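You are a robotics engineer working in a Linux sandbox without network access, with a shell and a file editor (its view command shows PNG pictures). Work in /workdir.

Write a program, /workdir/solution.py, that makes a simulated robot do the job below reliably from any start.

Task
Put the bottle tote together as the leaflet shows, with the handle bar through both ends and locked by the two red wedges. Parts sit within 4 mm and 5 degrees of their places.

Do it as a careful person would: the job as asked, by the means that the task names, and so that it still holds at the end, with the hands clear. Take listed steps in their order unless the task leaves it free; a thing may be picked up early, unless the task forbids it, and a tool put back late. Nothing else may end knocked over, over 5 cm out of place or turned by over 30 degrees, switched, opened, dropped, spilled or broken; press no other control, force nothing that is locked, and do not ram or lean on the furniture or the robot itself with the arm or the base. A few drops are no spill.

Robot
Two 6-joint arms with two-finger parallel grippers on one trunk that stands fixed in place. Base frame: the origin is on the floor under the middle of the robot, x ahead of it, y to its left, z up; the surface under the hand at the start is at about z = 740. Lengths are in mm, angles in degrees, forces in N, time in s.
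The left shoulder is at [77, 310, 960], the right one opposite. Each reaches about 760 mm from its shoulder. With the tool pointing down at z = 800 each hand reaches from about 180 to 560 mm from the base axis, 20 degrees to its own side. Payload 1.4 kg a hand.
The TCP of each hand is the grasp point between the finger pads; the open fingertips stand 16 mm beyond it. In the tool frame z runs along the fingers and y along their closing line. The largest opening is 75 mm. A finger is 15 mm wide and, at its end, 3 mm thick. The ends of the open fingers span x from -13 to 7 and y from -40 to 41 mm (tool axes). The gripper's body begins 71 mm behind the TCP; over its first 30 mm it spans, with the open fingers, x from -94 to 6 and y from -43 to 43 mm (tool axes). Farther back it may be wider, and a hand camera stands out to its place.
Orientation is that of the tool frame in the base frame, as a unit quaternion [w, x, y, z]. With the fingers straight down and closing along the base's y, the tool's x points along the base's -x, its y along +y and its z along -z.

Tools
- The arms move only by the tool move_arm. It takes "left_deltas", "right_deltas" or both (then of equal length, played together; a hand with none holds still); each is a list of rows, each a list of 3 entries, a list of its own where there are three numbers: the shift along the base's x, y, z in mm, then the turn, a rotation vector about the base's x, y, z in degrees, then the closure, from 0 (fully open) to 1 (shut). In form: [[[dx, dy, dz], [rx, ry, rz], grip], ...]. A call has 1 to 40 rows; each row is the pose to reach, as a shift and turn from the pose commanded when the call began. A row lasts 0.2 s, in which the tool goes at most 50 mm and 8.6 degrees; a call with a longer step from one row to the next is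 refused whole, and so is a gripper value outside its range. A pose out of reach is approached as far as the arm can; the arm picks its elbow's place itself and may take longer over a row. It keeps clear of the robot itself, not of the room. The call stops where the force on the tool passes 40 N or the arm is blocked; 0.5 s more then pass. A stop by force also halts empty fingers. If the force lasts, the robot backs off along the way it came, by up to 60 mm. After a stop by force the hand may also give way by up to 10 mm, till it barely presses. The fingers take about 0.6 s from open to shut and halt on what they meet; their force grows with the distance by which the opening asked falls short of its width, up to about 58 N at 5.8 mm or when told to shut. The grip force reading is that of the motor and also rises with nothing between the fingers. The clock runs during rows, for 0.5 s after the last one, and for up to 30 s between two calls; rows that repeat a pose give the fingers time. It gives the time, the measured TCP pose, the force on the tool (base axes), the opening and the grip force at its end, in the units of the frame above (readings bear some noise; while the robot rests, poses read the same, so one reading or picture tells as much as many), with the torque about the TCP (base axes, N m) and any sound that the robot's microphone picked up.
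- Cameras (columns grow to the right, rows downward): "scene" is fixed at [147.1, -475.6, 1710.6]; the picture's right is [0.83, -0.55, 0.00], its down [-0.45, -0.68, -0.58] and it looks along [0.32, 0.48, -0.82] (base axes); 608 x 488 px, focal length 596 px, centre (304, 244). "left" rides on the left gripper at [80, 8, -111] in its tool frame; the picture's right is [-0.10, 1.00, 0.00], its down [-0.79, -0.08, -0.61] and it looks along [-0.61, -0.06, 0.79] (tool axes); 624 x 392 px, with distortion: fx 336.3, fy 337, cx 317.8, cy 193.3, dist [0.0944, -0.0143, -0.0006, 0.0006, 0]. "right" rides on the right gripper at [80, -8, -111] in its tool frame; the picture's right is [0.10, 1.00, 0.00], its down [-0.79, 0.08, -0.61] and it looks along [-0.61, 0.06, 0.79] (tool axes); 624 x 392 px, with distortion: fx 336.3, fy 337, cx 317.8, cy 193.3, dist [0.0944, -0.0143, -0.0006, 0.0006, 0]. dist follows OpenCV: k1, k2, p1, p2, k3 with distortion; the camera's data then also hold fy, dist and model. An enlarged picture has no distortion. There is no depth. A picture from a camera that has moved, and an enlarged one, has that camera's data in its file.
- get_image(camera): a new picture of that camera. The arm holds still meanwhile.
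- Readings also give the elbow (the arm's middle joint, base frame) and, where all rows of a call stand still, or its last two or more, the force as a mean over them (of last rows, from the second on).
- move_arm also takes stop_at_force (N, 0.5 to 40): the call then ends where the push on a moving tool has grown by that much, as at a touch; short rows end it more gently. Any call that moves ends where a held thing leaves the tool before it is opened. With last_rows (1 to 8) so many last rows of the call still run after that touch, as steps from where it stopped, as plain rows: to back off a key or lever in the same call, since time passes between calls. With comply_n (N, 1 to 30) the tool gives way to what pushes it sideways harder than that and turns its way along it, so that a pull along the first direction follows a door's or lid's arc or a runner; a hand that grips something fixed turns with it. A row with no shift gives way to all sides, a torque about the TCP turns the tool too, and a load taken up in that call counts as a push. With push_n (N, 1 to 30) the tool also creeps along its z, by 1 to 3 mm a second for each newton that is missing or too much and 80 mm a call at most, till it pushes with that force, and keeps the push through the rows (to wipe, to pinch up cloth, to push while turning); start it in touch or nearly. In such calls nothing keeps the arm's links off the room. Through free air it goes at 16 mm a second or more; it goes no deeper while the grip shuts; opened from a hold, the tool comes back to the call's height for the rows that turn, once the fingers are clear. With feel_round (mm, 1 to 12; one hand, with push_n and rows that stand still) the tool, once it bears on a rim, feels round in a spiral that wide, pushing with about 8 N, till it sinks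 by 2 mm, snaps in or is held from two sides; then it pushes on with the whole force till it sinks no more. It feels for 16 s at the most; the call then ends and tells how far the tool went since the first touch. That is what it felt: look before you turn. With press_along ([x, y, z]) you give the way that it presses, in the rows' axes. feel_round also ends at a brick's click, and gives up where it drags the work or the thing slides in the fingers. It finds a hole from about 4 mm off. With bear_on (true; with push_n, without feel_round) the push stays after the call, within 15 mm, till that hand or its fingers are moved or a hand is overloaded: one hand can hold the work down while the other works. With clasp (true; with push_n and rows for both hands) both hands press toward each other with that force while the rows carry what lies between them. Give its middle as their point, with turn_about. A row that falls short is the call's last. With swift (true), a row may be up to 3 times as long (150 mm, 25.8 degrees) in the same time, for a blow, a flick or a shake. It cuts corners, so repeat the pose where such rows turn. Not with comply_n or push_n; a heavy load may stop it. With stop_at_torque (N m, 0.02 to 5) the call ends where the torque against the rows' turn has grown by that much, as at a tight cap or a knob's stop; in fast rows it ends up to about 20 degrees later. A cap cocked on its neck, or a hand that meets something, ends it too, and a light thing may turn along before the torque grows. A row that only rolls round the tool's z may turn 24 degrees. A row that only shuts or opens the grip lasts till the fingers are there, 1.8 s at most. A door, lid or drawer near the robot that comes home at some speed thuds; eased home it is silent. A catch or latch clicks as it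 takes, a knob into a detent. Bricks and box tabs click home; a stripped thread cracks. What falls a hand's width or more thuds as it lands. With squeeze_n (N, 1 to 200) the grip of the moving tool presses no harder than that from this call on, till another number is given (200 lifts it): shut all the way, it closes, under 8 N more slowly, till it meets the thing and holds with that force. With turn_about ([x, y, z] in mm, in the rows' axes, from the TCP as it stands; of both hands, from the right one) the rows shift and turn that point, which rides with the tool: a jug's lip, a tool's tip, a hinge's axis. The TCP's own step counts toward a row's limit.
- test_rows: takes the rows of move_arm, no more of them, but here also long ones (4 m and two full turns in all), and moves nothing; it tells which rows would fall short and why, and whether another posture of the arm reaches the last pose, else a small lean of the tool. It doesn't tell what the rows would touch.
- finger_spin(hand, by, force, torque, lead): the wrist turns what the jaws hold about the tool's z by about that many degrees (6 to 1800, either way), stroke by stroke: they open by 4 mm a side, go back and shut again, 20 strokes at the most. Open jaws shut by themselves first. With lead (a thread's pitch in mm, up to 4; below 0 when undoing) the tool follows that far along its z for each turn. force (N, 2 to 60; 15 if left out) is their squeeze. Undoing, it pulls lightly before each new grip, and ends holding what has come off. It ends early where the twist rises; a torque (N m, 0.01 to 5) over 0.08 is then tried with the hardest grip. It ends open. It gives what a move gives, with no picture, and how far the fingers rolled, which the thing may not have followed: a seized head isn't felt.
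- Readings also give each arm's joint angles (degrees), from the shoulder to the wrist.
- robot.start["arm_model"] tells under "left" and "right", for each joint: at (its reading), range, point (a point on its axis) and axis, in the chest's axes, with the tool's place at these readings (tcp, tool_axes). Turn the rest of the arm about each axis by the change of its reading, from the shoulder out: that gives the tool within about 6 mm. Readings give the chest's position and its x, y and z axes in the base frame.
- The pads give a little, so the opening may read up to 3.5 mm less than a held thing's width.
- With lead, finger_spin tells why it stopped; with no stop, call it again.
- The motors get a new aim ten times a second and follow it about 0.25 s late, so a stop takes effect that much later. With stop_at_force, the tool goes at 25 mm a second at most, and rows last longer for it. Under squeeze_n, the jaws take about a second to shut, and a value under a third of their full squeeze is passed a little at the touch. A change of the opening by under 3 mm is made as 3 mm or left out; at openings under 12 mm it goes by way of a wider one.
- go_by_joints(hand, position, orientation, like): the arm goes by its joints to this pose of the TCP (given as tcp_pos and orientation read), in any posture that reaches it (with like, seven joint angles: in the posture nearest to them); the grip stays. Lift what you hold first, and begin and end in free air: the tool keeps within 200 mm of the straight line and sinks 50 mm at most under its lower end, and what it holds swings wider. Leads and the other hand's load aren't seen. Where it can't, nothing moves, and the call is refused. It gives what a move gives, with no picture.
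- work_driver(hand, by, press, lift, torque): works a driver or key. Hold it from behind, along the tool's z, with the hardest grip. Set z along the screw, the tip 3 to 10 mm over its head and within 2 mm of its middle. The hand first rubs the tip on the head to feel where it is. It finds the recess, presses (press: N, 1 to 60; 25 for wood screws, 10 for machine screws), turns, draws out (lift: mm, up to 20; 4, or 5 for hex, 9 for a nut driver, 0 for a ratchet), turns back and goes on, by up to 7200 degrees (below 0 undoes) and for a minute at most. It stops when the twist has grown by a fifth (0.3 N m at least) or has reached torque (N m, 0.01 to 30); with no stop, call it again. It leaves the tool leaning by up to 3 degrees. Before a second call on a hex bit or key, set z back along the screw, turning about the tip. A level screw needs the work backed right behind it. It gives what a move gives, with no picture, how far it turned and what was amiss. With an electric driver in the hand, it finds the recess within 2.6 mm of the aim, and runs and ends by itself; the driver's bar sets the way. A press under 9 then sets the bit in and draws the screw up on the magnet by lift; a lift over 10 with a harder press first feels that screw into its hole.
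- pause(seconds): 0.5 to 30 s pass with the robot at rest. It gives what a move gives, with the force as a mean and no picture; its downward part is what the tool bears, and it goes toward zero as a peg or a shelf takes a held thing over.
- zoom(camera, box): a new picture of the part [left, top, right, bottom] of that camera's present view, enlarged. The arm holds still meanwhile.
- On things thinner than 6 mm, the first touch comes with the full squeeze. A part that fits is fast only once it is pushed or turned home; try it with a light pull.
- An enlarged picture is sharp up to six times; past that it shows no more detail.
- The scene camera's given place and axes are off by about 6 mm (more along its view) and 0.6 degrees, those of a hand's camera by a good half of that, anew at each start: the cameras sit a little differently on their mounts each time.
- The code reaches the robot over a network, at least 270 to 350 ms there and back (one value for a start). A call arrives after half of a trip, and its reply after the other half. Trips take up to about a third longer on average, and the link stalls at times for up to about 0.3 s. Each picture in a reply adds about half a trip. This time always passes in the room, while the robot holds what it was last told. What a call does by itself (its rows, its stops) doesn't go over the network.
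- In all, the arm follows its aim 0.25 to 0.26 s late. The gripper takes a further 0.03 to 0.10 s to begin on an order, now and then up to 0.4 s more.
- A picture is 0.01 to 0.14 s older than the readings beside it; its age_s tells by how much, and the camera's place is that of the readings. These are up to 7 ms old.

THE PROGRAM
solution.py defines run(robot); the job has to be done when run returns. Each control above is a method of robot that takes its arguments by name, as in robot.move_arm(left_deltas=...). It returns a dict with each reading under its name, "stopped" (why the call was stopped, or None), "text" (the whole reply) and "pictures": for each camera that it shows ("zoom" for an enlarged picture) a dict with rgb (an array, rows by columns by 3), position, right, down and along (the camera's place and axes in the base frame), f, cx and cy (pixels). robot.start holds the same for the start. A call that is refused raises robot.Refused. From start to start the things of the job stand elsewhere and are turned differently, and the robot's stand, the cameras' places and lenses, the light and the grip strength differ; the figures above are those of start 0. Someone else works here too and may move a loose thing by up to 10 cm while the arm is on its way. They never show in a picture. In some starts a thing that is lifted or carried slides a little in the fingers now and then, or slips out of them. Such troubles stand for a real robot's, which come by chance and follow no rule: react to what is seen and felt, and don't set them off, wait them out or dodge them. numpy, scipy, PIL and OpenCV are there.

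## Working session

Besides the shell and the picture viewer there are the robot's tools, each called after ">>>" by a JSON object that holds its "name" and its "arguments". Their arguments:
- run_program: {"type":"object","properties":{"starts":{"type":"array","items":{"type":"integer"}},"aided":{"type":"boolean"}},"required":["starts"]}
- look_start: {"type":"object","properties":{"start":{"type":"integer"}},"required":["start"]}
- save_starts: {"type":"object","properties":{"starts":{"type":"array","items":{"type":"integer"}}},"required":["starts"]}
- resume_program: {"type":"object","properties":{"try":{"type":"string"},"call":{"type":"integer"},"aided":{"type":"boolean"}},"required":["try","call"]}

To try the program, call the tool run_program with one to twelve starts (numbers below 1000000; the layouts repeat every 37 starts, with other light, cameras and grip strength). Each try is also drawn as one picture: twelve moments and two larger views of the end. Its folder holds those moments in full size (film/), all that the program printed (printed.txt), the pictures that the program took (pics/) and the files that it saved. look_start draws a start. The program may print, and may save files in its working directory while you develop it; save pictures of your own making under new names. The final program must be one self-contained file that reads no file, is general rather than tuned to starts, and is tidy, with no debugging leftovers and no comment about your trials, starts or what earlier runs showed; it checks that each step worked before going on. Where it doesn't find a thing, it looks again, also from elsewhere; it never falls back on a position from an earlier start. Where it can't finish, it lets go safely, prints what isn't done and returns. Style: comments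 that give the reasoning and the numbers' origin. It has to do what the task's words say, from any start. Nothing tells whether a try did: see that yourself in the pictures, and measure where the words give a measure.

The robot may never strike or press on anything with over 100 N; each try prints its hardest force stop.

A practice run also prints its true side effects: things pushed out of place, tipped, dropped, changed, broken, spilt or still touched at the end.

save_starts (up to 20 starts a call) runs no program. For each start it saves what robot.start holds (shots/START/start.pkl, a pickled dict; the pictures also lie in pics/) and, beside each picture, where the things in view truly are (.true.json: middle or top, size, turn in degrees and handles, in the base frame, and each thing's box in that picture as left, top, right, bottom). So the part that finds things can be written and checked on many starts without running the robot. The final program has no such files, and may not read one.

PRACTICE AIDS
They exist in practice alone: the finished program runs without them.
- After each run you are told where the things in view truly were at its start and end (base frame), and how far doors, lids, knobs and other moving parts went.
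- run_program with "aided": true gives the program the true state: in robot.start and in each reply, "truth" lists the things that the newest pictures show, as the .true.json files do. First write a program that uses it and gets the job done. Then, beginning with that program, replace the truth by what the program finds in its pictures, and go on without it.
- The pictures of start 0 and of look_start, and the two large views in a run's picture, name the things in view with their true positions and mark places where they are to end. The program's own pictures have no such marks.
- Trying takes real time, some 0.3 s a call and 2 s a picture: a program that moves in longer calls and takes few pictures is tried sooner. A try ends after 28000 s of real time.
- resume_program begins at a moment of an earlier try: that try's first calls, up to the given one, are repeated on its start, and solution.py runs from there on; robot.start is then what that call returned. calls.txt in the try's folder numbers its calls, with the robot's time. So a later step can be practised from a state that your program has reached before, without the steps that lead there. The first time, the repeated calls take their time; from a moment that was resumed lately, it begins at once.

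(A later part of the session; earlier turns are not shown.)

```bash
cd /workdir && cat src/50_plan.py
```

```text
# ---------------------------------------------------------------------------
# Planning.  Costs are rough marks for risk: a few for a cramped, stretched or
# lopsided grasp, five for passing the part to the other hand.
# ---------------------------------------------------------------------------

BACK = 60           # mm along the fingers at which the open hand stands ready, if its reach allows
HANDOVER_COST = 5


def backed(T, by=BACK):
    return T @ pose(-by * Z)


class Grasps:
    """Tool poses in a part's frame at which the pads lie flat on it, with their widths and costs."""

    # Points in the tool's x-z plane: the pad, the finger behind it, and what has to stay off the part.
    PAD = [(x, z) for z, back in ((14, -3), (10, -5), (5, -8), (0, -11), (-5, -15)) for x in (back, 5)]
    SHANK = [(-25, -14), (-10, -14), (6, -14)]
    HAND = [(7, -25), (-15, -25), (-38, -25), (-55, -38), (-75, -48), (-98, -50), (40, -106), (68, -93), (108, -93)]

    def __init__(self, poses, widths, costs):
        self.poses, self.widths, self.costs = poses, widths, costs

    @classmethod
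    def of(cls, solid):
        return cls(*(np.concatenate(column) for column in zip(*(cls._across(solid, axis) for axis in range(3)))))

    @classmethod
    def _across(cls, solid, axis):
        u, v = (axis + 1) % 3, (axis + 2) % 3
        U, V, N = np.eye(3)[[u, v, axis]]
        low, size = solid.corners.min(0), solid.size
        # Maps of where the two fingers would meet the part, by rays from so far away that they are parallel.
        cells = np.mgrid[-0.5:size[u] + 1, -0.5:size[v] + 1]
        flat = (cells[0] + low[u])[..., None] * U + (cells[1] + low[v])[..., None] * V
        faces = []
        for side in (1, -1):
            origin = solid.centre + side * 1e7 * N
            faces.append((1 - solid.hit(origin, flat.reshape(-1, 3) - origin)[0]).reshape(cells[0].shape) * side * origin[axis])
        # Sites for the fingertips, closer together towards the part's edges, where room is short.
        even = [np.linspace(-1, 1, 2 * int(size[k] / np.clip(size[k] / 14, 2, 8) / 2) + 1) for k in (u, v)]
        sites = box(*(1.3 * t - 0.3 * t ** 3 for t in even), (0,))[:, :2] * (size[[u, v]] / 2 - 1.5) + size[[u, v]] / 2
        found = []
        for angle in np.radians(np.arange(0, 360, 10)):
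            for flip in (1, -1):
                z = np.cos(angle) * U + np.sin(angle) * V
                R = np.c_[np.cross(flip * N, z), flip * N, z]
                tcp = sites - 9 * z[[u, v]]
                points = tcp[:, None] + np.array(cls.PAD + cls.SHANK + cls.HAND) @ R[[u, v]][:, [0, 2]].T
                cell = np.clip(np.floor(points).astype(int) + 1, 0, np.subtract(cells[0].shape, 1))
                heights = np.array([face[cell[..., 0], cell[..., 1]] for face in faces])
                pads, rest = len(cls.PAD), len(cls.PAD + cls.SHANK)
                outer = heights[..., :rest].max(2)
                touch = (heights[..., :pads] > outer[..., None] - 0.5).all(0).mean(1)
                good = (touch >= 0.4) & (outer.sum(0) < 70) & np.isinf(heights[0, :, rest:]).all(1)
                poses = np.tile(pose(turn=R), (good.sum(), 1, 1))
                poses[:, (u, v), 3] = tcp[good] + low[[u, v]]
                poses[:, axis, 3] = (outer[0, good] - outer[1, good]) / 2
                found.append((poses, outer.sum(0)[good], 5 * (1 - touch[good]) ** 2))
        return [np.concatenate(column) for column in zip(*found)]

    def near(self, index, mm, degrees):
        other = self.poses[index]
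        return ((np.linalg.norm(self.poses[:, :3, 3] - other[:3, 3], axis=1) < mm)
                & ((self.poses[:, :3, :3] * other[:3, :3]).sum((1, 2)) > 1 + 2 * np.cos(np.radians(degrees))))


def posture_cost(arm, T, least=3):
    """Marks for coming close to a joint's limit; endless with less than so many degrees to spare."""
    spare = leeway(arm.angles_for(T))
    return np.where(spare >= least, 7 / np.maximum(spare, 3), np.inf)


def lopsidedness(solid, T, grasps):
    """Marks for how far the part's weight hangs to the side of the pads."""
    lever = (solid.filling.mean(0) - grasps[..., :3, 3]) @ np.swapaxes(T[..., :3, :3], -1, -2)
    return np.linalg.norm(lever[..., :2], axis=-1) / 45 + np.linalg.norm(lever, axis=-1) / 150


class Action:
    """Taking a part up or, run backwards, putting it in.  The hand is open at path[0] and shut along the rest."""

    def __init__(self, part, path, obstacles, rooms, cost, way=None):
        self.part, self.path, self.rooms, self.cost, self.way = part, path, rooms, cost, way
        self.with_part, self.without_part = obstacles

    def guess(self, arm, grasps, least):
        """Costs as far as they can be told without measuring the room around the hand."""
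        cost = self.cost + lopsidedness(self.part.solid, self.path[0], grasps.poses)
        posture = np.zeros(len(cost))
        for T, by in ((self.path[0], 0), (self.path[-1], 0), (self.path[0], BACK / 2)):
            still = np.flatnonzero(np.isfinite(posture))
            hands = backed(T @ grasps.poses[still], by)
            posture[still] = np.maximum(posture[still], posture_cost(arm, hands, least))
            reached = np.isfinite(posture[still])
            still, hands = still[reached], hands[reached]
            for solid, side in ((PALM, 0), (FINGERS[0], 1), (FINGERS[1], -1)):
                points = np.vstack([solid.corners, solid.skin[::7]]) + side * (grasps.widths[still, None, None] / 2 + 3) * Y
                points = points @ hands[:, :3, :3].transpose(0, 2, 1) + hands[:, None, :3, 3]
                posture[still[self.without_part.contain(points).any(1)]] = np.inf
        return cost + posture

    def test(self, arm, grasp, width, least):
        """The cost of being cramped, with the opening and the distance to stand back that are the least so."""
        def gap(obstacles, T, opening):
            angles = arm.angles_for(T)
            return obstacles.gap(arm.shape(angles, opening), 18) if leeway(angles) > 0 else -9

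        best = (-9, 0, 0, 0)
        for opening in (min(width + room, WIDE_OPEN) for room in self.rooms):
            room = 10
            for back in BACK * np.arange(6) / 4:
                here = gap(self.with_part, backed(self.path[0] @ grasp, back), opening)
                room = min(room, here)
                if room < max(least, best[0]):
                    break
                # The hand gets to where it stands back, and leaves it, by a free route, which needs more room.
                if back >= BACK / 2:
                    best = max(best, (min(room, here - 7), -abs(back - BACK), opening, back))
        room = best[0]
        for T in self.path[1:]:
            room = min(room, gap(self.without_part, T @ grasp, width)) if room >= least else room
        return (8 / max(room, 1) if room >= least else np.inf), *best[2:]


class Options:
    """The grasps with which an arm can do one of some actions.  The slow tests are made only when asked for."""

    def __init__(self, arm, grasps, actions, strict=True):
        self.arm, self.grasps, self.actions, self.strict = arm, grasps, actions, strict
        # A grasp that is both taken and put with counts twice, so each bears half of its cost.
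        self.guesses = np.array([action.guess(arm, grasps, 3 if strict else 0.5) for action in actions]) + grasps.costs / 2
        self.guess, self.known = self.guesses.min(0), {}

    def grip(self, index):
        """The cheapest grip with a grasp; its cost is endless if none will do."""
        if index not in self.known:
            grasp, width = self.grasps.poses[index], self.grasps.widths[index]
            best = Grip(self.arm, grasp, width, np.inf)
            for k in np.argsort(self.guesses[:, index]):
                if self.guesses[k, index] + 0.8 < best.cost:  # 0.8: what a test adds at the least
                    extra, *clearances = self.actions[k].test(self.arm, grasp, width, 1 if self.strict else -1)
                    if self.guesses[k, index] + extra < best.cost:
                        best = Grip(self.arm, grasp, width, self.guesses[k, index] + extra, self.actions[k], *clearances)
            self.known[index] = best
        return self.known[index]

    def shortlist(self, count):
        """Cheap grips that differ from one another."""
        cost, grips = self.guess + 0.8, []
        for _ in range(700):
            index = cost.argmin()
            if np.isinf(cost[index]) or len(grips) == count:
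                break
            grip = self.grip(index)
            if grip.cost < cost[index] + 0.5:
                grips.append(grip)
                cost[self.grasps.near(index, 28, 35)] = np.inf
            else:
                # Its close neighbours will hardly do better.
                alike = self.grasps.near(index, 3, 5)
                cost[alike] = np.maximum(cost[alike], grip.cost)
        return grips


class Grip:
    """An arm with a grasp, and what it does with it, if anything besides passing the part on."""

    def __init__(self, arm, grasp, width, cost=0, action=None, opening=None, back=BACK):
        self.arm, self.grasp, self.width, self.cost, self.action = arm, grasp, width, cost, action
        self.opening, self.back = min(width + 20, WIDE_OPEN) if opening is None else opening, back

    def in_the_air(self):
        return Grip(self.arm, self.grasp, self.width)


def one_hand_plan(taking, putting, limit):
    """The cheapest grasp that serves for both, as its cost and its first grip."""
    guess, best = taking.guess + putting.guess, (limit, None)
    for _ in range(900):
        index = guess.argmin()
        if guess[index] + 1.6 >= best[0]:  # 1.6: what the two tests add at the least
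            break
        cost = putting.grip(index).cost
        if np.isfinite(cost):
            cost += taking.grip(index).cost
        guess[taking.grasps.near(index, 1 if np.isfinite(cost) else 4, 5)] = np.inf
        if cost < best[0]:
            best = (cost, taking.grip(index))
    return best


MEETING_TURNS = Rotation.random(500, random_state=1).as_matrix()


def meeting(solid, giver, taker, obstacles):
    """The cost and the part's pose for passing it on in front of the robot."""
    def apart(shape):
        """The least gap between the two while one holds the part and the other comes or goes."""
        return min(Obstacles(shape(a, 0)).gap(sum((shape(b, by) for by in (0, BACK / 2, BACK)), []), 25)
                   for a, b in (grips, grips[::-1]))

    grips = giver.in_the_air(), taker.in_the_air()
    room = apart(lambda grip, by: hand_at(backed(grip.grasp, by), grip.opening))
    if room < 12:
        return np.inf, None
    # Clear of the trunk's platform, and no higher than the hands can point down.
    places = box((280, 330, 380), (-120, -40, 40, 120), (920, 980, 1040))
    poses = np.tile(np.eye(4), (len(places), len(MEETING_TURNS), 1, 1))
    poses[..., :3, :3], poses[..., :3, 3] = MEETING_TURNS, places[:, None]
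    poses = giver.arm.stand @ poses.reshape(-1, 4, 4) @ pose(-solid.centre)
    cost = np.full(len(poses), 40 / room - 1.6)
    for grip, by in ((giver, 0), (taker, 0), (giver, BACK), (taker, BACK)):
        cost += (posture_cost(grip.arm, backed(poses @ grip.grasp, by), 6) + lopsidedness(solid, poses, grip.grasp) / 2) / 2
        poses, cost = poses[np.isfinite(cost)], cost[np.isfinite(cost)]
    for index in np.argsort(cost)[:80]:
        def shape(grip, by):
            return grip.arm.shape(grip.arm.angles_for(backed(poses[index] @ grip.grasp, by)), grip.opening)

        whole = sum((shape(grip, by) for grip in grips for by in (0, BACK)), [(solid, poses[index])])
        if obstacles.gap(whole, 30) >= 30 and apart(shape) >= room - 1:
            return cost[index], poses[index]
    return np.inf, None


def relay_plan(solid, firsts, lasts, spares, obstacles, limit):
    """The cheapest chain of grips with one or two handovers: its cost, first two grips and their meeting."""
    chains = [(a, b) for a in firsts for b in lasts if a.arm is not b.arm]
    chains += [(a, b, c) for a in firsts for c in lasts for b in spares if a.arm is c.arm is not b.arm]
    meetings, best = {}, (limit, None)
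    for least, _, grips in sorted((sum(grip.cost for grip in grips) + HANDOVER_COST * (len(grips) - 1), k, grips)
                                  for k, grips in enumerate(chains)):
        if least + 1 >= best[0] or len(meetings) > 1200:
            break
        for pair in zip(grips, grips[1:]):
            if pair not in meetings:
                meetings[pair] = meeting(solid, *pair, obstacles)
            least += meetings[pair][0]
            if least >= best[0]:
                break
        else:
            best = (least, (*grips[:2], meetings[grips[:2]][1]))
    return best


class Route:
    """A way through the air for an arm and its load: a roadmap in joint space whose edges are tested on demand."""

    MARGIN = 18  # mm; less only near the ends, where the hand may be in a tight spot

    def __init__(self, arm, goal, opening, obstacles, margin=MARGIN):
        self.arm, self.opening, self.obstacles, self.margin = arm, opening, obstacles, margin
        self.ends = np.array([arm.angles, goal])
        self.end_gaps = np.array([self.gap(angles) for angles in self.ends])

    def gap(self, angles):
        shape = self.arm.shape(angles, self.opening)
        gap = 60
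        if self.arm.load:
            load = (self.arm.load.solid, shape[2][1] @ self.arm.load.local)
            upper_arm, T = shape[3]
            gap = min(gap, upper_arm.distance(apply(inv(T) @ load[1], load[0].skin)).min())
            shape.append(load)
        return self.obstacles.gap(shape, gap)

    def length(self, a, b):
        return np.linalg.norm((a - b) * Arm.LEVERS, axis=-1)

    def spare(self, angles):
        wanted = self.end_gaps - 1.5 + 0.12 * np.maximum(self.length(self.ends, angles) - 60, 0)
        return self.gap(angles) - min(self.margin, wanted.min())

    def clear(self, a, b):
        length, done = self.length(a, b), 0
        if length > 60 and self.spare((a + b) / 2) < 0:
            return False
        while done < length:
            spare = self.spare(a + (b - a) * done / length)
            if spare < 0:
                return False
            done += 0.8 * spare + 7
        return True

    def corners(self):
        if self.clear(*self.ends):
            return self.ends
        for count in (40, 120):
            tools = np.array([self.arm.links(angles)[-1] for angles in self.ends])[RANDOM.integers(2, size=count)]
            # Ways out of the two ends, mostly upwards or backwards, and places anywhere between them.
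            out = unit(RANDOM.random((count, 1)) * Z - RANDOM.random((count, 1)) ** 2 * tools[:, :3, 2]
                       + RANDOM.normal(size=(count, 3)) * RANDOM.random((count, 1)) ** 2)
            tools[:, :3, 3] += out * RANDOM.uniform(20, 220, (count, 1))
            nodes = np.nan_to_num(self.arm.angles_for(tools), nan=-62)
            middles = (self.ends[0] + RANDOM.random((count, 1)) * (self.ends[1] - self.ends[0])
                       + RANDOM.normal(size=(count, 6)) * (12, 14, 12, 20, 15, 20) - (0, 14, 0, 0, 0, 0))
            nodes = np.clip(np.vstack([nodes, middles]), LIMITS[:, 0] + 2, LIMITS[:, 1] - 2)
            nodes = np.vstack([self.ends] + [node for node in nodes if self.spare(node) > 0])
            lengths = self.length(nodes[:, None], nodes) + 25  # 25: what a corner is worth
            lengths[0, 1] = lengths[1, 0] = np.inf
            tested = set()
            for _ in range(12 * count):
                total, previous = dijkstra(lengths, indices=0, return_predecessors=True)
                if np.isinf(total[1]):
                    break
                path = [1]
                while path[-1]:
                    path.append(previous[path[-1]])
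                for edge in map(frozenset, zip(path, path[1:])):
                    i, j = edge
                    if edge not in tested and not self.clear(nodes[i], nodes[j]):
                        lengths[i, j] = lengths[j, i] = np.inf
                        break
                    tested.add(edge)
                else:
                    return nodes[path[::-1]]
        return []

    def rows(self):
        """Slow near obstacles and corners, since the soft joints stray from a fast path."""
        rows, corners = [], self.corners()
        for a, b in zip(corners, corners[1:]):
            length, done = self.length(a, b) + 1e-6, 0
            while done < length:
                room = self.gap(a + (b - a) * done / length)
                done = min(length, done + np.clip(min(0.9 * room, 12 + 0.6 * min(done, length - done)), 7, 42))
                rows.append(a + (b - a) * done / length)
        return rows


def _sight_turns():
    """Tool orientations, by direction of sight and spin about it, that show a thing above the fingertips."""
    directions = Rotation.from_euler("ZY", [(round_, 90 + down) for round_ in range(0, 360, 20)
                                            for down in (12, 25, 40, 55, 72)], degrees=True).as_matrix()
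    # The fingertips begin 30 degrees off the tool's z, and the picture 8 degrees off it.
    spins = Rotation.from_euler("ZY", [(spin, 22) for spin in range(0, 360, 30)], degrees=True).as_matrix()
    return directions[:, None] @ spins, directions[:, :, 2]


SIGHT_TURNS, SIGHT_LINES = _sight_turns()


def vantages(arm, focus, distances, steepest=0):
    """Joint angles from which the hand's camera looks at the focus, one for each direction and distance."""
    found = []
    for distance in distances:
        poses = np.tile(np.eye(4), (*SIGHT_TURNS.shape[:2], 1, 1))
        poses[..., :3, :3] = SIGHT_TURNS
        poses[..., :3, 3] = focus - distance * SIGHT_LINES[:, None] - SIGHT_TURNS @ arm.mount[:3, 3]
        angles = arm.angles_for(poses[-SIGHT_LINES[:, 2] >= steepest])
        spare = np.minimum(leeway(angles), 12) + RANDOM.random(angles.shape[:2])
        found += [row[k] for row, k, best in zip(angles, spare.argmax(1), spare.max(1)) if best > 5]
    return [found[k] for k in RANDOM.permutation(len(found))]
```

```bash
cd /workdir && cat src/60_eyes.py; cat dev/log.py; cat dev/show.sh
```

```text
# ---------------------------------------------------------------------------
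# What the robot knows of its bench, and how it keeps that true.
# ---------------------------------------------------------------------------

BOARD_HEIGHT = 755                                    # the table's 740 mm and the board's 15
PARKED = np.array([62, 0, 0, 80, 0, 0.0])             # of the left arm: swung out beside the table
IN_FINGERS = doubt((2.5, 1, 2.5), (1, 2.5, 1))        # in tool axes: the pads fix a part in three ways only
IN_JOINT = doubt((0.5, 0.5, 0.3), (0.7, 0.5, 0.4))    # a seated part may shift and rock within its play
IN_FRAME = doubt((0.3, 0.3, 0.02), (0.02, 0.02, 0.15))  # the floor has 1 mm of room in its frame
LYING = doubt((3, 3, 1), (2, 2, 2))


def ball(centre, radius):
    return centre + radius * np.vstack([np.eye(3), -np.eye(3)])


class Bench:
    def __init__(self, robot):
        self.robot = robot
        self.floor = Body("floor", FLOOR)
        self.fixtures = [self.floor] + [Body("fixture", solid) for solid in (BOARD, HOLDERS, TABLE, PROPS)]
        self.parts = [Body(name, solid, T) for name, (solid, T) in STORED.items()]
        self.jobs = leaflet()
        self.trunk = Body("trunk", TRUNK)
        self.arms = [Arm(robot, side, self.trunk.T) for side in SHOULDERS]
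        self.robot_bodies = [self.trunk] + self.arms[0].bodies + self.arms[1].bodies
        picture = robot.start["pictures"]["scene"]
        self.scene = Camera("scene", placement(picture), self.trunk, picture)

    @property
    def bodies(self):
        return self.fixtures + [part for part in self.parts if not part.lost]

    @property
    def seated(self):
        return [job.part for job in self.jobs if job.part and not job.part.lost]

    def other(self, arm):
        return self.arms[arm is self.arms[0]]

    def obstacles(self, without=None, arm=None):
        """All that stands on the bench; for an arm that is to move, also the other arm and its load."""
        bodies = [self.trunk] + [body for body in self.bodies if body is not without and body.parent is None]
        if arm:
            other = self.other(arm)
            bodies += other.bodies + [other.load] * (other.load not in (None, without))
        return Obstacles([(body.solid, body.T) for body in bodies])

    # -- moving about ---------------------------------------------------------

    def travel(self, arm, angles, opening=None, margin=Route.MARGIN):
        if leeway(angles) <= 0:
            raise Trouble(f"the {arm.side} arm can't reach there")
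        widest = arm.opening if arm.load or opening is None else max(opening, arm.opening)
        obstacles = self.obstacles(arm=arm)
        for share in (1, 0.7, 0.45):
            rows = Route(arm, angles, widest, obstacles, share * margin).rows()
            if rows:
                arm.lag = np.zeros(6)
                return arm.move(rows, opening, rest=2)
        raise Trouble(f"there is no free way for the {arm.side} arm")

    def parked(self, arm):
        return PARKED * (1 if arm.side == "left" else -1, 1, 1, 1, 1, 1)

    def park(self, arm):
        if not arm.load and np.abs(arm.angles - self.parked(arm)).max() > 5:
            self.travel(arm, self.parked(arm), margin=35)

    # -- looking --------------------------------------------------------------

    def picture(self, camera, around=None):
        """A list of one new view, enlarged to the given points; none if they can't be seen."""
        if around is None:
            picture = self.robot.get_image(camera=camera.name)["pictures"][camera.name]
        else:
            window = camera.window(around)
            if window is None:
                return []
            picture = self.robot.zoom(camera=camera.name, box=window)["pictures"]["zoom"]
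        return [View(camera, picture, self.robot_bodies)]

    def place_camera(self, arm, view, steady):
        """Put the hand where its view matches the steady bodies; the covariance of that, or None if it doesn't."""
        start, best = arm.local, (0, arm.local, None, 0)
        for wider in (0, 1.5, 3.5):
            arm.local = start
            fit = Fit([view], self.bodies, {arm: arm.doubt() + doubt(1.6 * wider, 0.4 * wider)}, steady)
            count, share = fit.support()
            # A wide search finds chance matches too, so it has to do much better.
            if count >= max(1.15 * best[0], 40 if wider else 20) and share >= (0.55 if wider else 0.35):
                best = (count, arm.local, fit.cover, wider)
            if share > 0.7 or fit.sought() < 50:
                break
        _, arm.local, cover, wider = best
        arm.distrust(wider)
        return cover

    def follow(self, part, views, fit):
        """Look farther for a seated part whose edges the fit misses; whether it was found to lean or to have moved."""
        count, share = fit.support([part])
        if share > 0.6 or fit.sought([part]) < 20:
            return False
        before = part.T
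        spread = doubt_about(part.T, doubt(1.5, (5, 1, 1)), part.centre)
        found, share = Fit(views, fit.bodies, {part: spread}, [part]).support()
        if found > 1.25 * count + 5 and share > 0.6:
            return True
        part.T = before
        return False

    def look(self, arms, around=None, sought=None):
        """Take pictures and bring the hands, the sought bodies ({body: covariance}) and the tote up to date."""
        sought = sought or {}
        bodies = self.bodies
        steady = [body for body in bodies if body not in sought and body.parent is None]
        expected = {frame: frame.local for frame in [*arms, *sought]}
        views, free, placed, sure = [], {}, {}, []
        for arm in arms:
            own = self.picture(arm.camera, around) if around is not None else []
            if not own or not arm.sighted and own[0].f > 1.3 * arm.camera.whole.f:
                own = self.picture(arm.camera) + own
            cover = self.place_camera(arm, own[0], steady)
            free[arm] = arm.doubt()
            placed[arm] = free[arm] if cover is None else 4 * cover
            sure += [arm] * (cover is not None)
            views += own
        if around is not None:
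            eye = self.scene.T[:3, 3]
            if (cast(eye, around - eye, self.robot_bodies)[0] > 1).mean() > 0.4:
                views += self.picture(self.scene, around)
                free[self.scene] = doubt(0.3, 0.02)
        if sought:
            Fit(views, bodies, {**placed, **sought}, steady + list(sought), expected=expected)
        if self.seated:
            free.update({self.floor: IN_FRAME, **{part: IN_JOINT for part in self.seated}})
        fit = Fit(views, bodies, {**free, **sought}, steady + list(sought), search=False, expected=expected)
        if sure and any([self.follow(part, views, fit) for part in self.seated]):
            fit = Fit(views, bodies, {**free, **sought}, steady + list(sought), search=False, expected=expected)
        fit.learn_tints()
        for arm in arms:
            if arm in sure or any(self.shown(body, fit) for body in sought):
                arm.learn(fit.doubt_of(arm))
            else:
                arm.refresh()
        return fit

    def shown(self, part, fit):
        """Whether the fit's pictures bear out that the part is where it is believed to be."""
        count, share = fit.support([part])
        return count >= 6 and share >= 0.4 and colour_share(part, fit.views, fit.bodies) >= 0.5

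    def find_board(self):
        """Place the robot and the scene camera relative to the board."""
        given = self.scene.local
        for attempt in range(3):
            self.trunk.T, self.scene.local = np.eye(4), given
            view, = self.picture(self.scene)
            for stand in likely_stands(view, self.bodies, BOARD_HEIGHT):
                self.scene.local, self.trunk.pivot = given, inv(stand)[:3, 3]
                self.stand_at(stand)
                fit = Fit([view], self.bodies, {self.trunk: doubt((12, 12, 2), (0.01, 0.01, 2)), self.scene: doubt(7, 0.6)})
                count, share = fit.support()
                if count >= 60 and share >= 0.4:
                    self.stand_at(self.trunk.T)
                    fit.learn_tints()
                    return
            # The arms may hide the board: raise them and swing them out, further each time.
            for arm in self.arms:
                out = self.parked(arm) * (1 + attempt / 3, 1, 1, 1, 1, 1) - 15 * np.eye(6)[1]
                raised = np.r_[arm.angles[0], out[1:]]
                arm.move(np.vstack([np.linspace(arm.angles, raised, 12)[1:], np.linspace(raised, out, 20)]))
        raise Trouble("the board with the tote's parts isn't to be seen")

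    def stand_at(self, T):
        self.trunk.T = T
        for arm in self.arms:
            arm.stand = T
            arm.refresh()

    def overview(self, arm, focus):
        """A picture from well above the focus, from where the arm's errors are least known; a list of one or none."""
        obstacles, choices = self.obstacles(arm=arm), []
        for angles in vantages(arm, focus, (300, 380), steepest=0.6)[:40]:
            with arm.imagined_at(angles):
                news = np.linalg.slogdet(arm.doubt())[1]
                high = arm.T[2, 3] > 130  # above whatever may lie about
            if high and obstacles.gap(arm.shape(angles, WIDE_OPEN), 50) >= 50:
                choices.append((np.linalg.norm((angles - arm.angles) * Arm.LEVERS) / 400 - news, len(choices), angles))
        if not choices:
            return []
        self.travel(arm, min(choices)[2], WIDE_OPEN, margin=45)
        fit = self.look([arm])
        return [fit.views[0].frozen()] if arm.sighted else []

    def survey(self):
        """Get to know both arms' errors from a few pictures each, and see where every part is."""
        self.find_board()
        views = []
        for arm, side in zip(self.arms, (1, -1)):
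            for focus in ((0, 200), (30, 300), (0, 60), (0, 280), (40, 160)):
                views += self.overview(arm, np.array([focus[0], side * focus[1], 20]))
            self.park(arm)
        overhead = [view for y in (-280, 0, 280) for view in self.picture(self.scene, ball(np.array([30, y, 30]), 170))]
        Fit(overhead, self.bodies, {self.scene: doubt(3, 0.2)}).learn_tints()
        views += [view.frozen() for view in overhead]
        Fit(views, self.bodies, {self.floor: doubt((1, 1, 0.1), (0.05, 0.05, 0.4))}, [self.floor])
        # A part that no view can show is taken to be in its holder; it is looked at before it is touched.
        fits = [Fit(views, self.bodies, {part: LYING}, [part]) for part in self.parts]
        for part, fit in zip(self.parts, fits):
            part.lost = fit.sought() >= 16 and not self.shown(part, fit)
        for part in self.parts:
            if part.lost:
                self.find(part, views)

    def spot(self, part, views):
        """Look for a lost part in the views, first where it last was.  At its true pose some 90 % of its edges are found."""
        def guesses():
            yield from (last, last)
            yield from likely_poses(part.solid, views, self.bodies)

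        bodies, last = self.bodies + [part], part.T
        best = (0, last)
        for tried, T in enumerate(guesses()):
            part.T = T
            for mm, roll in ((7, 12), (5, 5), (2, 2))[tried == 0:]:
                spread = doubt_about(pose(turn=part.T[:3, :3]), doubt((2 * mm, mm, mm), (roll, mm / 2, mm / 2)), np.zeros(3))
                fit = Fit(views, bodies, {part: spread}, [part])
            count, share = fit.support()
            if share > max(best[0], 0.66) and count >= 10 + part.solid.radius / 6 and self.shown(part, fit):
                best = (share, part.T)
            if best[0] > (0.85 if tried > 1 else 0.72) and tried % 2:
                break
        part.T, part.lost = best[1], not best[0]
        return not part.lost

    def find(self, part, views=()):
        """Find a lost part: in the given views, then around where it last was, then all over the table."""
        views, last = list(views), np.r_[part.centre[:2], 0]
        for focus in [None] * bool(views) + [last, last] + [np.array([x, y, 0]) for x in (0, -160, 130) for y in (0, -300, 300)]:
            if focus is not None:
                for arm in sorted(self.arms, key=lambda arm: np.linalg.norm(arm.links(arm.angles)[0][:3, 3] - focus)):
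                    if not arm.load:
                        self.park(self.other(arm))
                        views += self.overview(arm, focus)
                views += [view.frozen() for view in self.picture(self.scene, ball(focus, 220))]
            if views and self.spot(part, views[-14:]):
                return
        raise Trouble(f"the {part.name} is nowhere to be seen")

    def post_watcher(self, worker, angles, around, unsure):
        """Put the free hand where its camera tells the most about the unsure bodies ({body: covariance}).

        angles: those through which the worker will go; the middle one is where it matters."""
        watcher = self.other(worker)
        sweep = [placed for row in angles for placed in worker.shape(row, WIDE_OPEN / 2)]
        sweep += [(worker.load.solid, worker.links(row)[-1] @ worker.load.local) for row in angles]
        obstacles, sweep, focus = self.obstacles(), Obstacles(sweep), around.mean(0)
        frames = [watcher, *unsure]
        known = inv(block_diag(doubt(1.5, 0.3), *unsure.values()))
        weights = np.r_[np.zeros(6), np.tile(np.diag(doubt(1, 1.3)), len(unsure))]  # a degree is 1.3 mm at a joint
        view, choices = View(watcher.camera, watcher.camera.whole.picture, self.robot_bodies), []
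        with worker.imagined_at(angles[len(angles) // 2]):
            for row in vantages(watcher, focus, (230, 300, 400)):
                shape = watcher.shape(row, WIDE_OPEN)
                if len(choices) == 45 or sweep.gap(shape, 35) < 35 or obstacles.gap(shape, 30) < 30:
                    continue
                with watcher.imagined_at(row):
                    marks = Marks(view, self.bodies, self.bodies)
                    slopes = marks.slopes(frames) / marks.scale[:, None]
                # About every 25 mm of a clear edge is a measurement to 0.2 mm, or to half a pixel of the enlargement.
                worth = (np.linalg.norm(marks.span, axis=1) / marks.scale / 25 * np.where(marks.alike, 0.25, 1)
                         * (np.linalg.norm(marks.point - focus, axis=1) < 170) / (0.2 ** 2 + (marks.depth / 1500) ** 2))
                left = np.diag(inv(known + slopes.T * worth @ slopes)) @ weights
                choices.append((left, len(choices), row))
        for _, _, row in sorted(choices)[:3]:
            try:
                self.travel(watcher, row, WIDE_OPEN, margin=28)
                return [watcher]
            except Trouble:
                continue
        return []




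# ======================= development logging =======================
import pickle, time, traceback, os
np.set_printoptions(precision=1, suppress=True, linewidth=200)
DEV = dict(n=0, clock=0, truth=[], replies=[], looks=0, draw=True, t0=time.time(), assembly=None)
import builtins
real_print = builtins.print
DEV['file'] = None
TRUE_NAMES = {END: "tote end", LONG: "long divider", SHORT: "short divider", RAIL: "side rail", BAR: "handle bar", WEDGE: "tusk wedge"}


def say(*a):
    real_print(f"[{DEV['n']:3d} {DEV['clock']:5.0f}s r{time.time() - DEV['t0']:5.0f}]", *a, flush=True, file=DEV['file'])


def print(*a, **k):
    say('PRINT', *a)
    real_print(f"[{DEV['n']}]", *a)


class Recorder:
    def __init__(self, robot):
        self.robot, self.start, self.Refused = robot, robot.start, robot.Refused
        self.note("start", {}, robot.start)

    def note(self, name, kw, r):
        DEV['clock'] = r.get('clock', DEV['clock'])
        if r.get('truth'):
            DEV['truth'] = r['truth']
        slim = dict(r)
        slim['pictures'] = {k: dict(p, rgb=cv2.imencode('.png', p['rgb'])[1] if name == 'start' else None) for k, p in (r.get('pictures') or {}).items()}
        DEV['replies'].append((name, kw, slim))

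    def __getattr__(self, name):
        def call(**kw):
            r = getattr(self.robot, name)(**kw)
            DEV['n'] += 1
            if len(DEV['replies']) > LIMIT:
                raise RuntimeError('call limit')
            self.note(name, kw, r)
            if r.get('stopped') or 'out of reach' in r['text'] or r.get('sound') or 'sound' in r['text']:
                say('  !!', r.get('stopped'), r['text'][:400].replace('\n', ' | '))
            return r
        return call


def overlay(fit, view):
    im = np.clip(255 * (view.rgb / 255) ** .7, 0, 255).astype(np.uint8)
    for m, t in zip(fit.marks, fit.trust):
        if m.view is view:
            for p, s, w in zip(m.pixel, m.span, t):
                a, b = (view.raw(p - s * .35) - .5) * 16, (view.raw(p + s * .35) - .5) * 16
                cv2.line(im, tuple(int(v) for v in a), tuple(int(v) for v in b), (0, 255, 0) if w > .3 else (0, 80, 255), 1, cv2.LINE_AA, 4)
    return im


def save_fit(fit, name):
    if DEV['draw'] and fit.views:
        ims = [overlay(fit, v) for v in fit.views]
        ims = [cv2.resize(i, (int(i.shape[1] * 392 / i.shape[0]), 392)) if i.shape[0] != 392 else i for i in ims]
        cols = min(len(ims), 3)
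        M = np.zeros((392 * ((len(ims) + cols - 1) // cols), 624 * cols, 3), np.uint8)
        for k, i in enumerate(ims):
            M[392 * (k // cols):392 * (k // cols + 1), 624 * (k % cols):624 * (k % cols) + min(i.shape[1], 624)] = i[:, :624]
        cv2.imwrite(name, M[..., ::-1], [cv2.IMWRITE_JPEG_QUALITY, 85])


def truth_of(part, a):
    things = DEV['truth']['things'] if isinstance(DEV['truth'], dict) else DEV['truth']
    if not things or part.solid not in TRUE_NAMES:
        return ''
    origin = inv(a.trunk.T)[:3, 3]
    origin = np.r_[min((475, 525), key=lambda v: abs(v - origin[0])), np.round(origin[1] / 50) * 50, 755]
    cands = [t for t in things if t['name'] == TRUE_NAMES[part.solid]]
    if not cands:
        return ''
    t = min(cands, key=lambda t: np.linalg.norm(np.array(t['centre']) - origin - part.centre))
    yaw = np.degrees(np.arctan2(part.T[1, 0], part.T[0, 0]))
    return f"ERR {part.centre - (np.array(t['centre']) - origin)} yaw {(yaw - t['yaw'] + 90) % 180 - 90:.1f} truetilt {t['tilt']}"


def brief(T, c):
    return f"{c} yaw {np.degrees(np.arctan2(T[1, 0], T[0, 0])):.1f} up {np.degrees(T[:2, 2])}"


def wrap(cls, name, before=None, after=None):
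    orig = getattr(cls, name)

    def f(self, *a, **k):
        if before:
            before(self, *a, **k)
        r = orig(self, *a, **k)
        if after:
            after(self, r, *a, **k)
        return r
    setattr(cls, name, f)


def after_look(self, fit, arms, around=None, sought=None):
    save_fit(fit, f"L{DEV['n']:03d}.jpg")
    text = ' '.join(f"{c.name[0]}:{fit.support(camera=c)[0]}/{fit.support(camera=c)[1]:.2f}" for c in dict.fromkeys(v.camera for v in fit.views))
    for part in (sought or {}):
        n, share = fit.support([part])
        text += f" | {part.name} {n}/{share:.2f} c{colour_share(part, fit.views, fit.bodies):.2f} {brief(part.T, part.centre)} sd{np.sqrt(np.diag(fit.doubt_of(part))).round(2).tolist()} {truth_of(part, self)}"
    say('   look', text)


def after_plan(self, p, job, parts, holder=None):
    g = p[0] if len(p) == 1 else p[1]
    a = g.action
    say(job.name, 'TAKE' if not holder else 'PUT' if len(p) == 1 else 'PASS', g.arm.side, a and a.part.name, 'cost %.1f act %.1f' % (g.cost, a.cost if a else 0),
        'at', g.grasp[:3, 3].round(), 'z', g.grasp[:3, 2].round(2).tolist(), 'x', g.grasp[:3, 0].round(1), 'open', round(g.opening), 'back', g.back)


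def after_survey(self, r):
    say('stand', inv(self.trunk.T)[:3, 3], 'floor', brief(self.floor.T, self.floor.T[:3, 3]))
    for arm in self.arms:
        say(arm.side, 'errors', arm.errors, 'tint', arm.camera.tint.round(2).tolist())
    for part in self.parts:
        say('  ', part.name, brief(part.T, part.centre), truth_of(part, self))


def after_measure(self, r, *a):
    say(f"     left {self.left:.1f} astray {self.astray:.1f} mates", *(f"{m.centre} {np.degrees(m.T[:2, 2])}" for m in self.mates or [self.assembly.floor]))


wrap(Bench, 'look', after=after_look)
wrap(Bench, 'survey', after=after_survey)
wrap(Bench, 'spot', after=lambda self, r, part, views: say('spot', part.name, r, len(views), brief(part.T, part.centre), truth_of(part, self)))
wrap(Bench, 'post_watcher', after=lambda self, r, *a: say('   watcher', r and r[0].camera.T[:3, 3]))
wrap(Assembly, 'plan', after=after_plan)
wrap(Assembly, 'close_in', after=lambda self, r, grip, *a: say('   gripped', round(grip.arm.opening, 1), 'of', round(grip.width, 1), 'lag', grip.arm.lag))
wrap(Insertion, 'measure', after=after_measure)
wrap(Insertion, 'advance', after=lambda self, r, *to, **k: say(f'     advance {np.round(to, 1)} -> left {self.left:.1f} astray {self.astray:.1f}'))
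wrap(Bench, 'follow', after=lambda self, r, part, *a: r and say('   FOLLOWED', part.name, brief(part.T, part.centre), truth_of(part, self)))
wrap(Arm, 'distrust', after=lambda self, r, f: f and say('   distrust', self.side, f))
wrap(Assembly, '__init__', after=lambda self, r, *a: DEV.update(assembly=self))


def snapshot(a, *args):
    name = lambda p: p and p.name
    side = lambda f: f and f.side
    pickle.dump(dict(n=DEV['n'], start=DEV['start'], trunk=a.trunk.T, pivot=a.trunk.pivot, scene=a.scene.local, tint=a.scene.tint, floor=a.floor.T,
                     parts={p.name: (p.local, side(p.parent)) for p in a.parts}, lost=[p.name for p in a.parts if p.lost], jobs=[name(j.part) for j in a.jobs],
                     arms=[({k: v for k, v in vars(arm).items() if isinstance(v, (np.ndarray, float, int, bool, np.bool_))}, arm.camera.tint, name(arm.load)) for arm in a.arms]),
                open(f"state_{DEV['n']:03d}.pkl", 'wb'))


def restore(a, state):
    named = {p.name: p for p in a.parts}
    a.trunk.pivot, a.scene.local, a.scene.tint, a.floor.T = state['pivot'], state['scene'], state['tint'], state['floor']
    for arm, (fields, tint, load) in zip(a.arms, state['arms']):
        vars(arm).update({k: v for k, v in fields.items() if k in vars(arm)}, lag=np.zeros(6))
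        arm.camera.tint, arm.load = tint, named.get(load)
    a.stand_at(state['trunk'])
    for name, (local, side) in state['parts'].items():
        named[name].local, named[name].parent = local, next((arm for arm in a.arms if arm.side == side), None)
    for n in named:
        named[n].lost = n in state['lost']
    for job, n in zip(a.jobs, state['jobs']):
        job.part = named.get(n)


wrap(Assembly, 'plan', before=snapshot)
real_run = run
RESUME = None
LIMIT = 650


def run(robot):
    DEV['file'] = open('log.txt', 'w')
    try:
        recorder = Recorder(robot)
        DEV['start'] = DEV['replies'][0][2]
        if RESUME:
            state = pickle.load(open(RESUME, 'rb'))
            DEV['start'], DEV['n'] = state['start'], state['n']
            recorder.start = dict(state['start'], pictures={k: dict(p, rgb=cv2.imdecode(p['rgb'], 1)) for k, p in state['start']['pictures'].items()})
            Bench.survey = lambda self: restore(self, state)
        real_run(recorder)
    except Exception:
        say(traceback.format_exc())
        real_print(DEV['n'], traceback.format_exc()[-300:])
    finally:
        pickle.dump(DEV['replies'], open('log.pkl', 'wb'))
    say('END')
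#!/bin/bash
# usage: show.sh run-folder [from call] [to call]
awk -v a=${2:-30} -v b=${3:-99999} '{ if (match($0,/^\[ *[0-9]+/)) n=substr($0,2,RLENGTH-1)+0; if (n>=a && n<=b) print }' $1/log.txt | sed -E 's/^\[ *([0-9]+) +[0-9]+s r *[0-9]+\]/\1/; s/ sd\[[^]]*\]//; s/ +/ /g; s/\[ /[/g' | cut -c1-230
```

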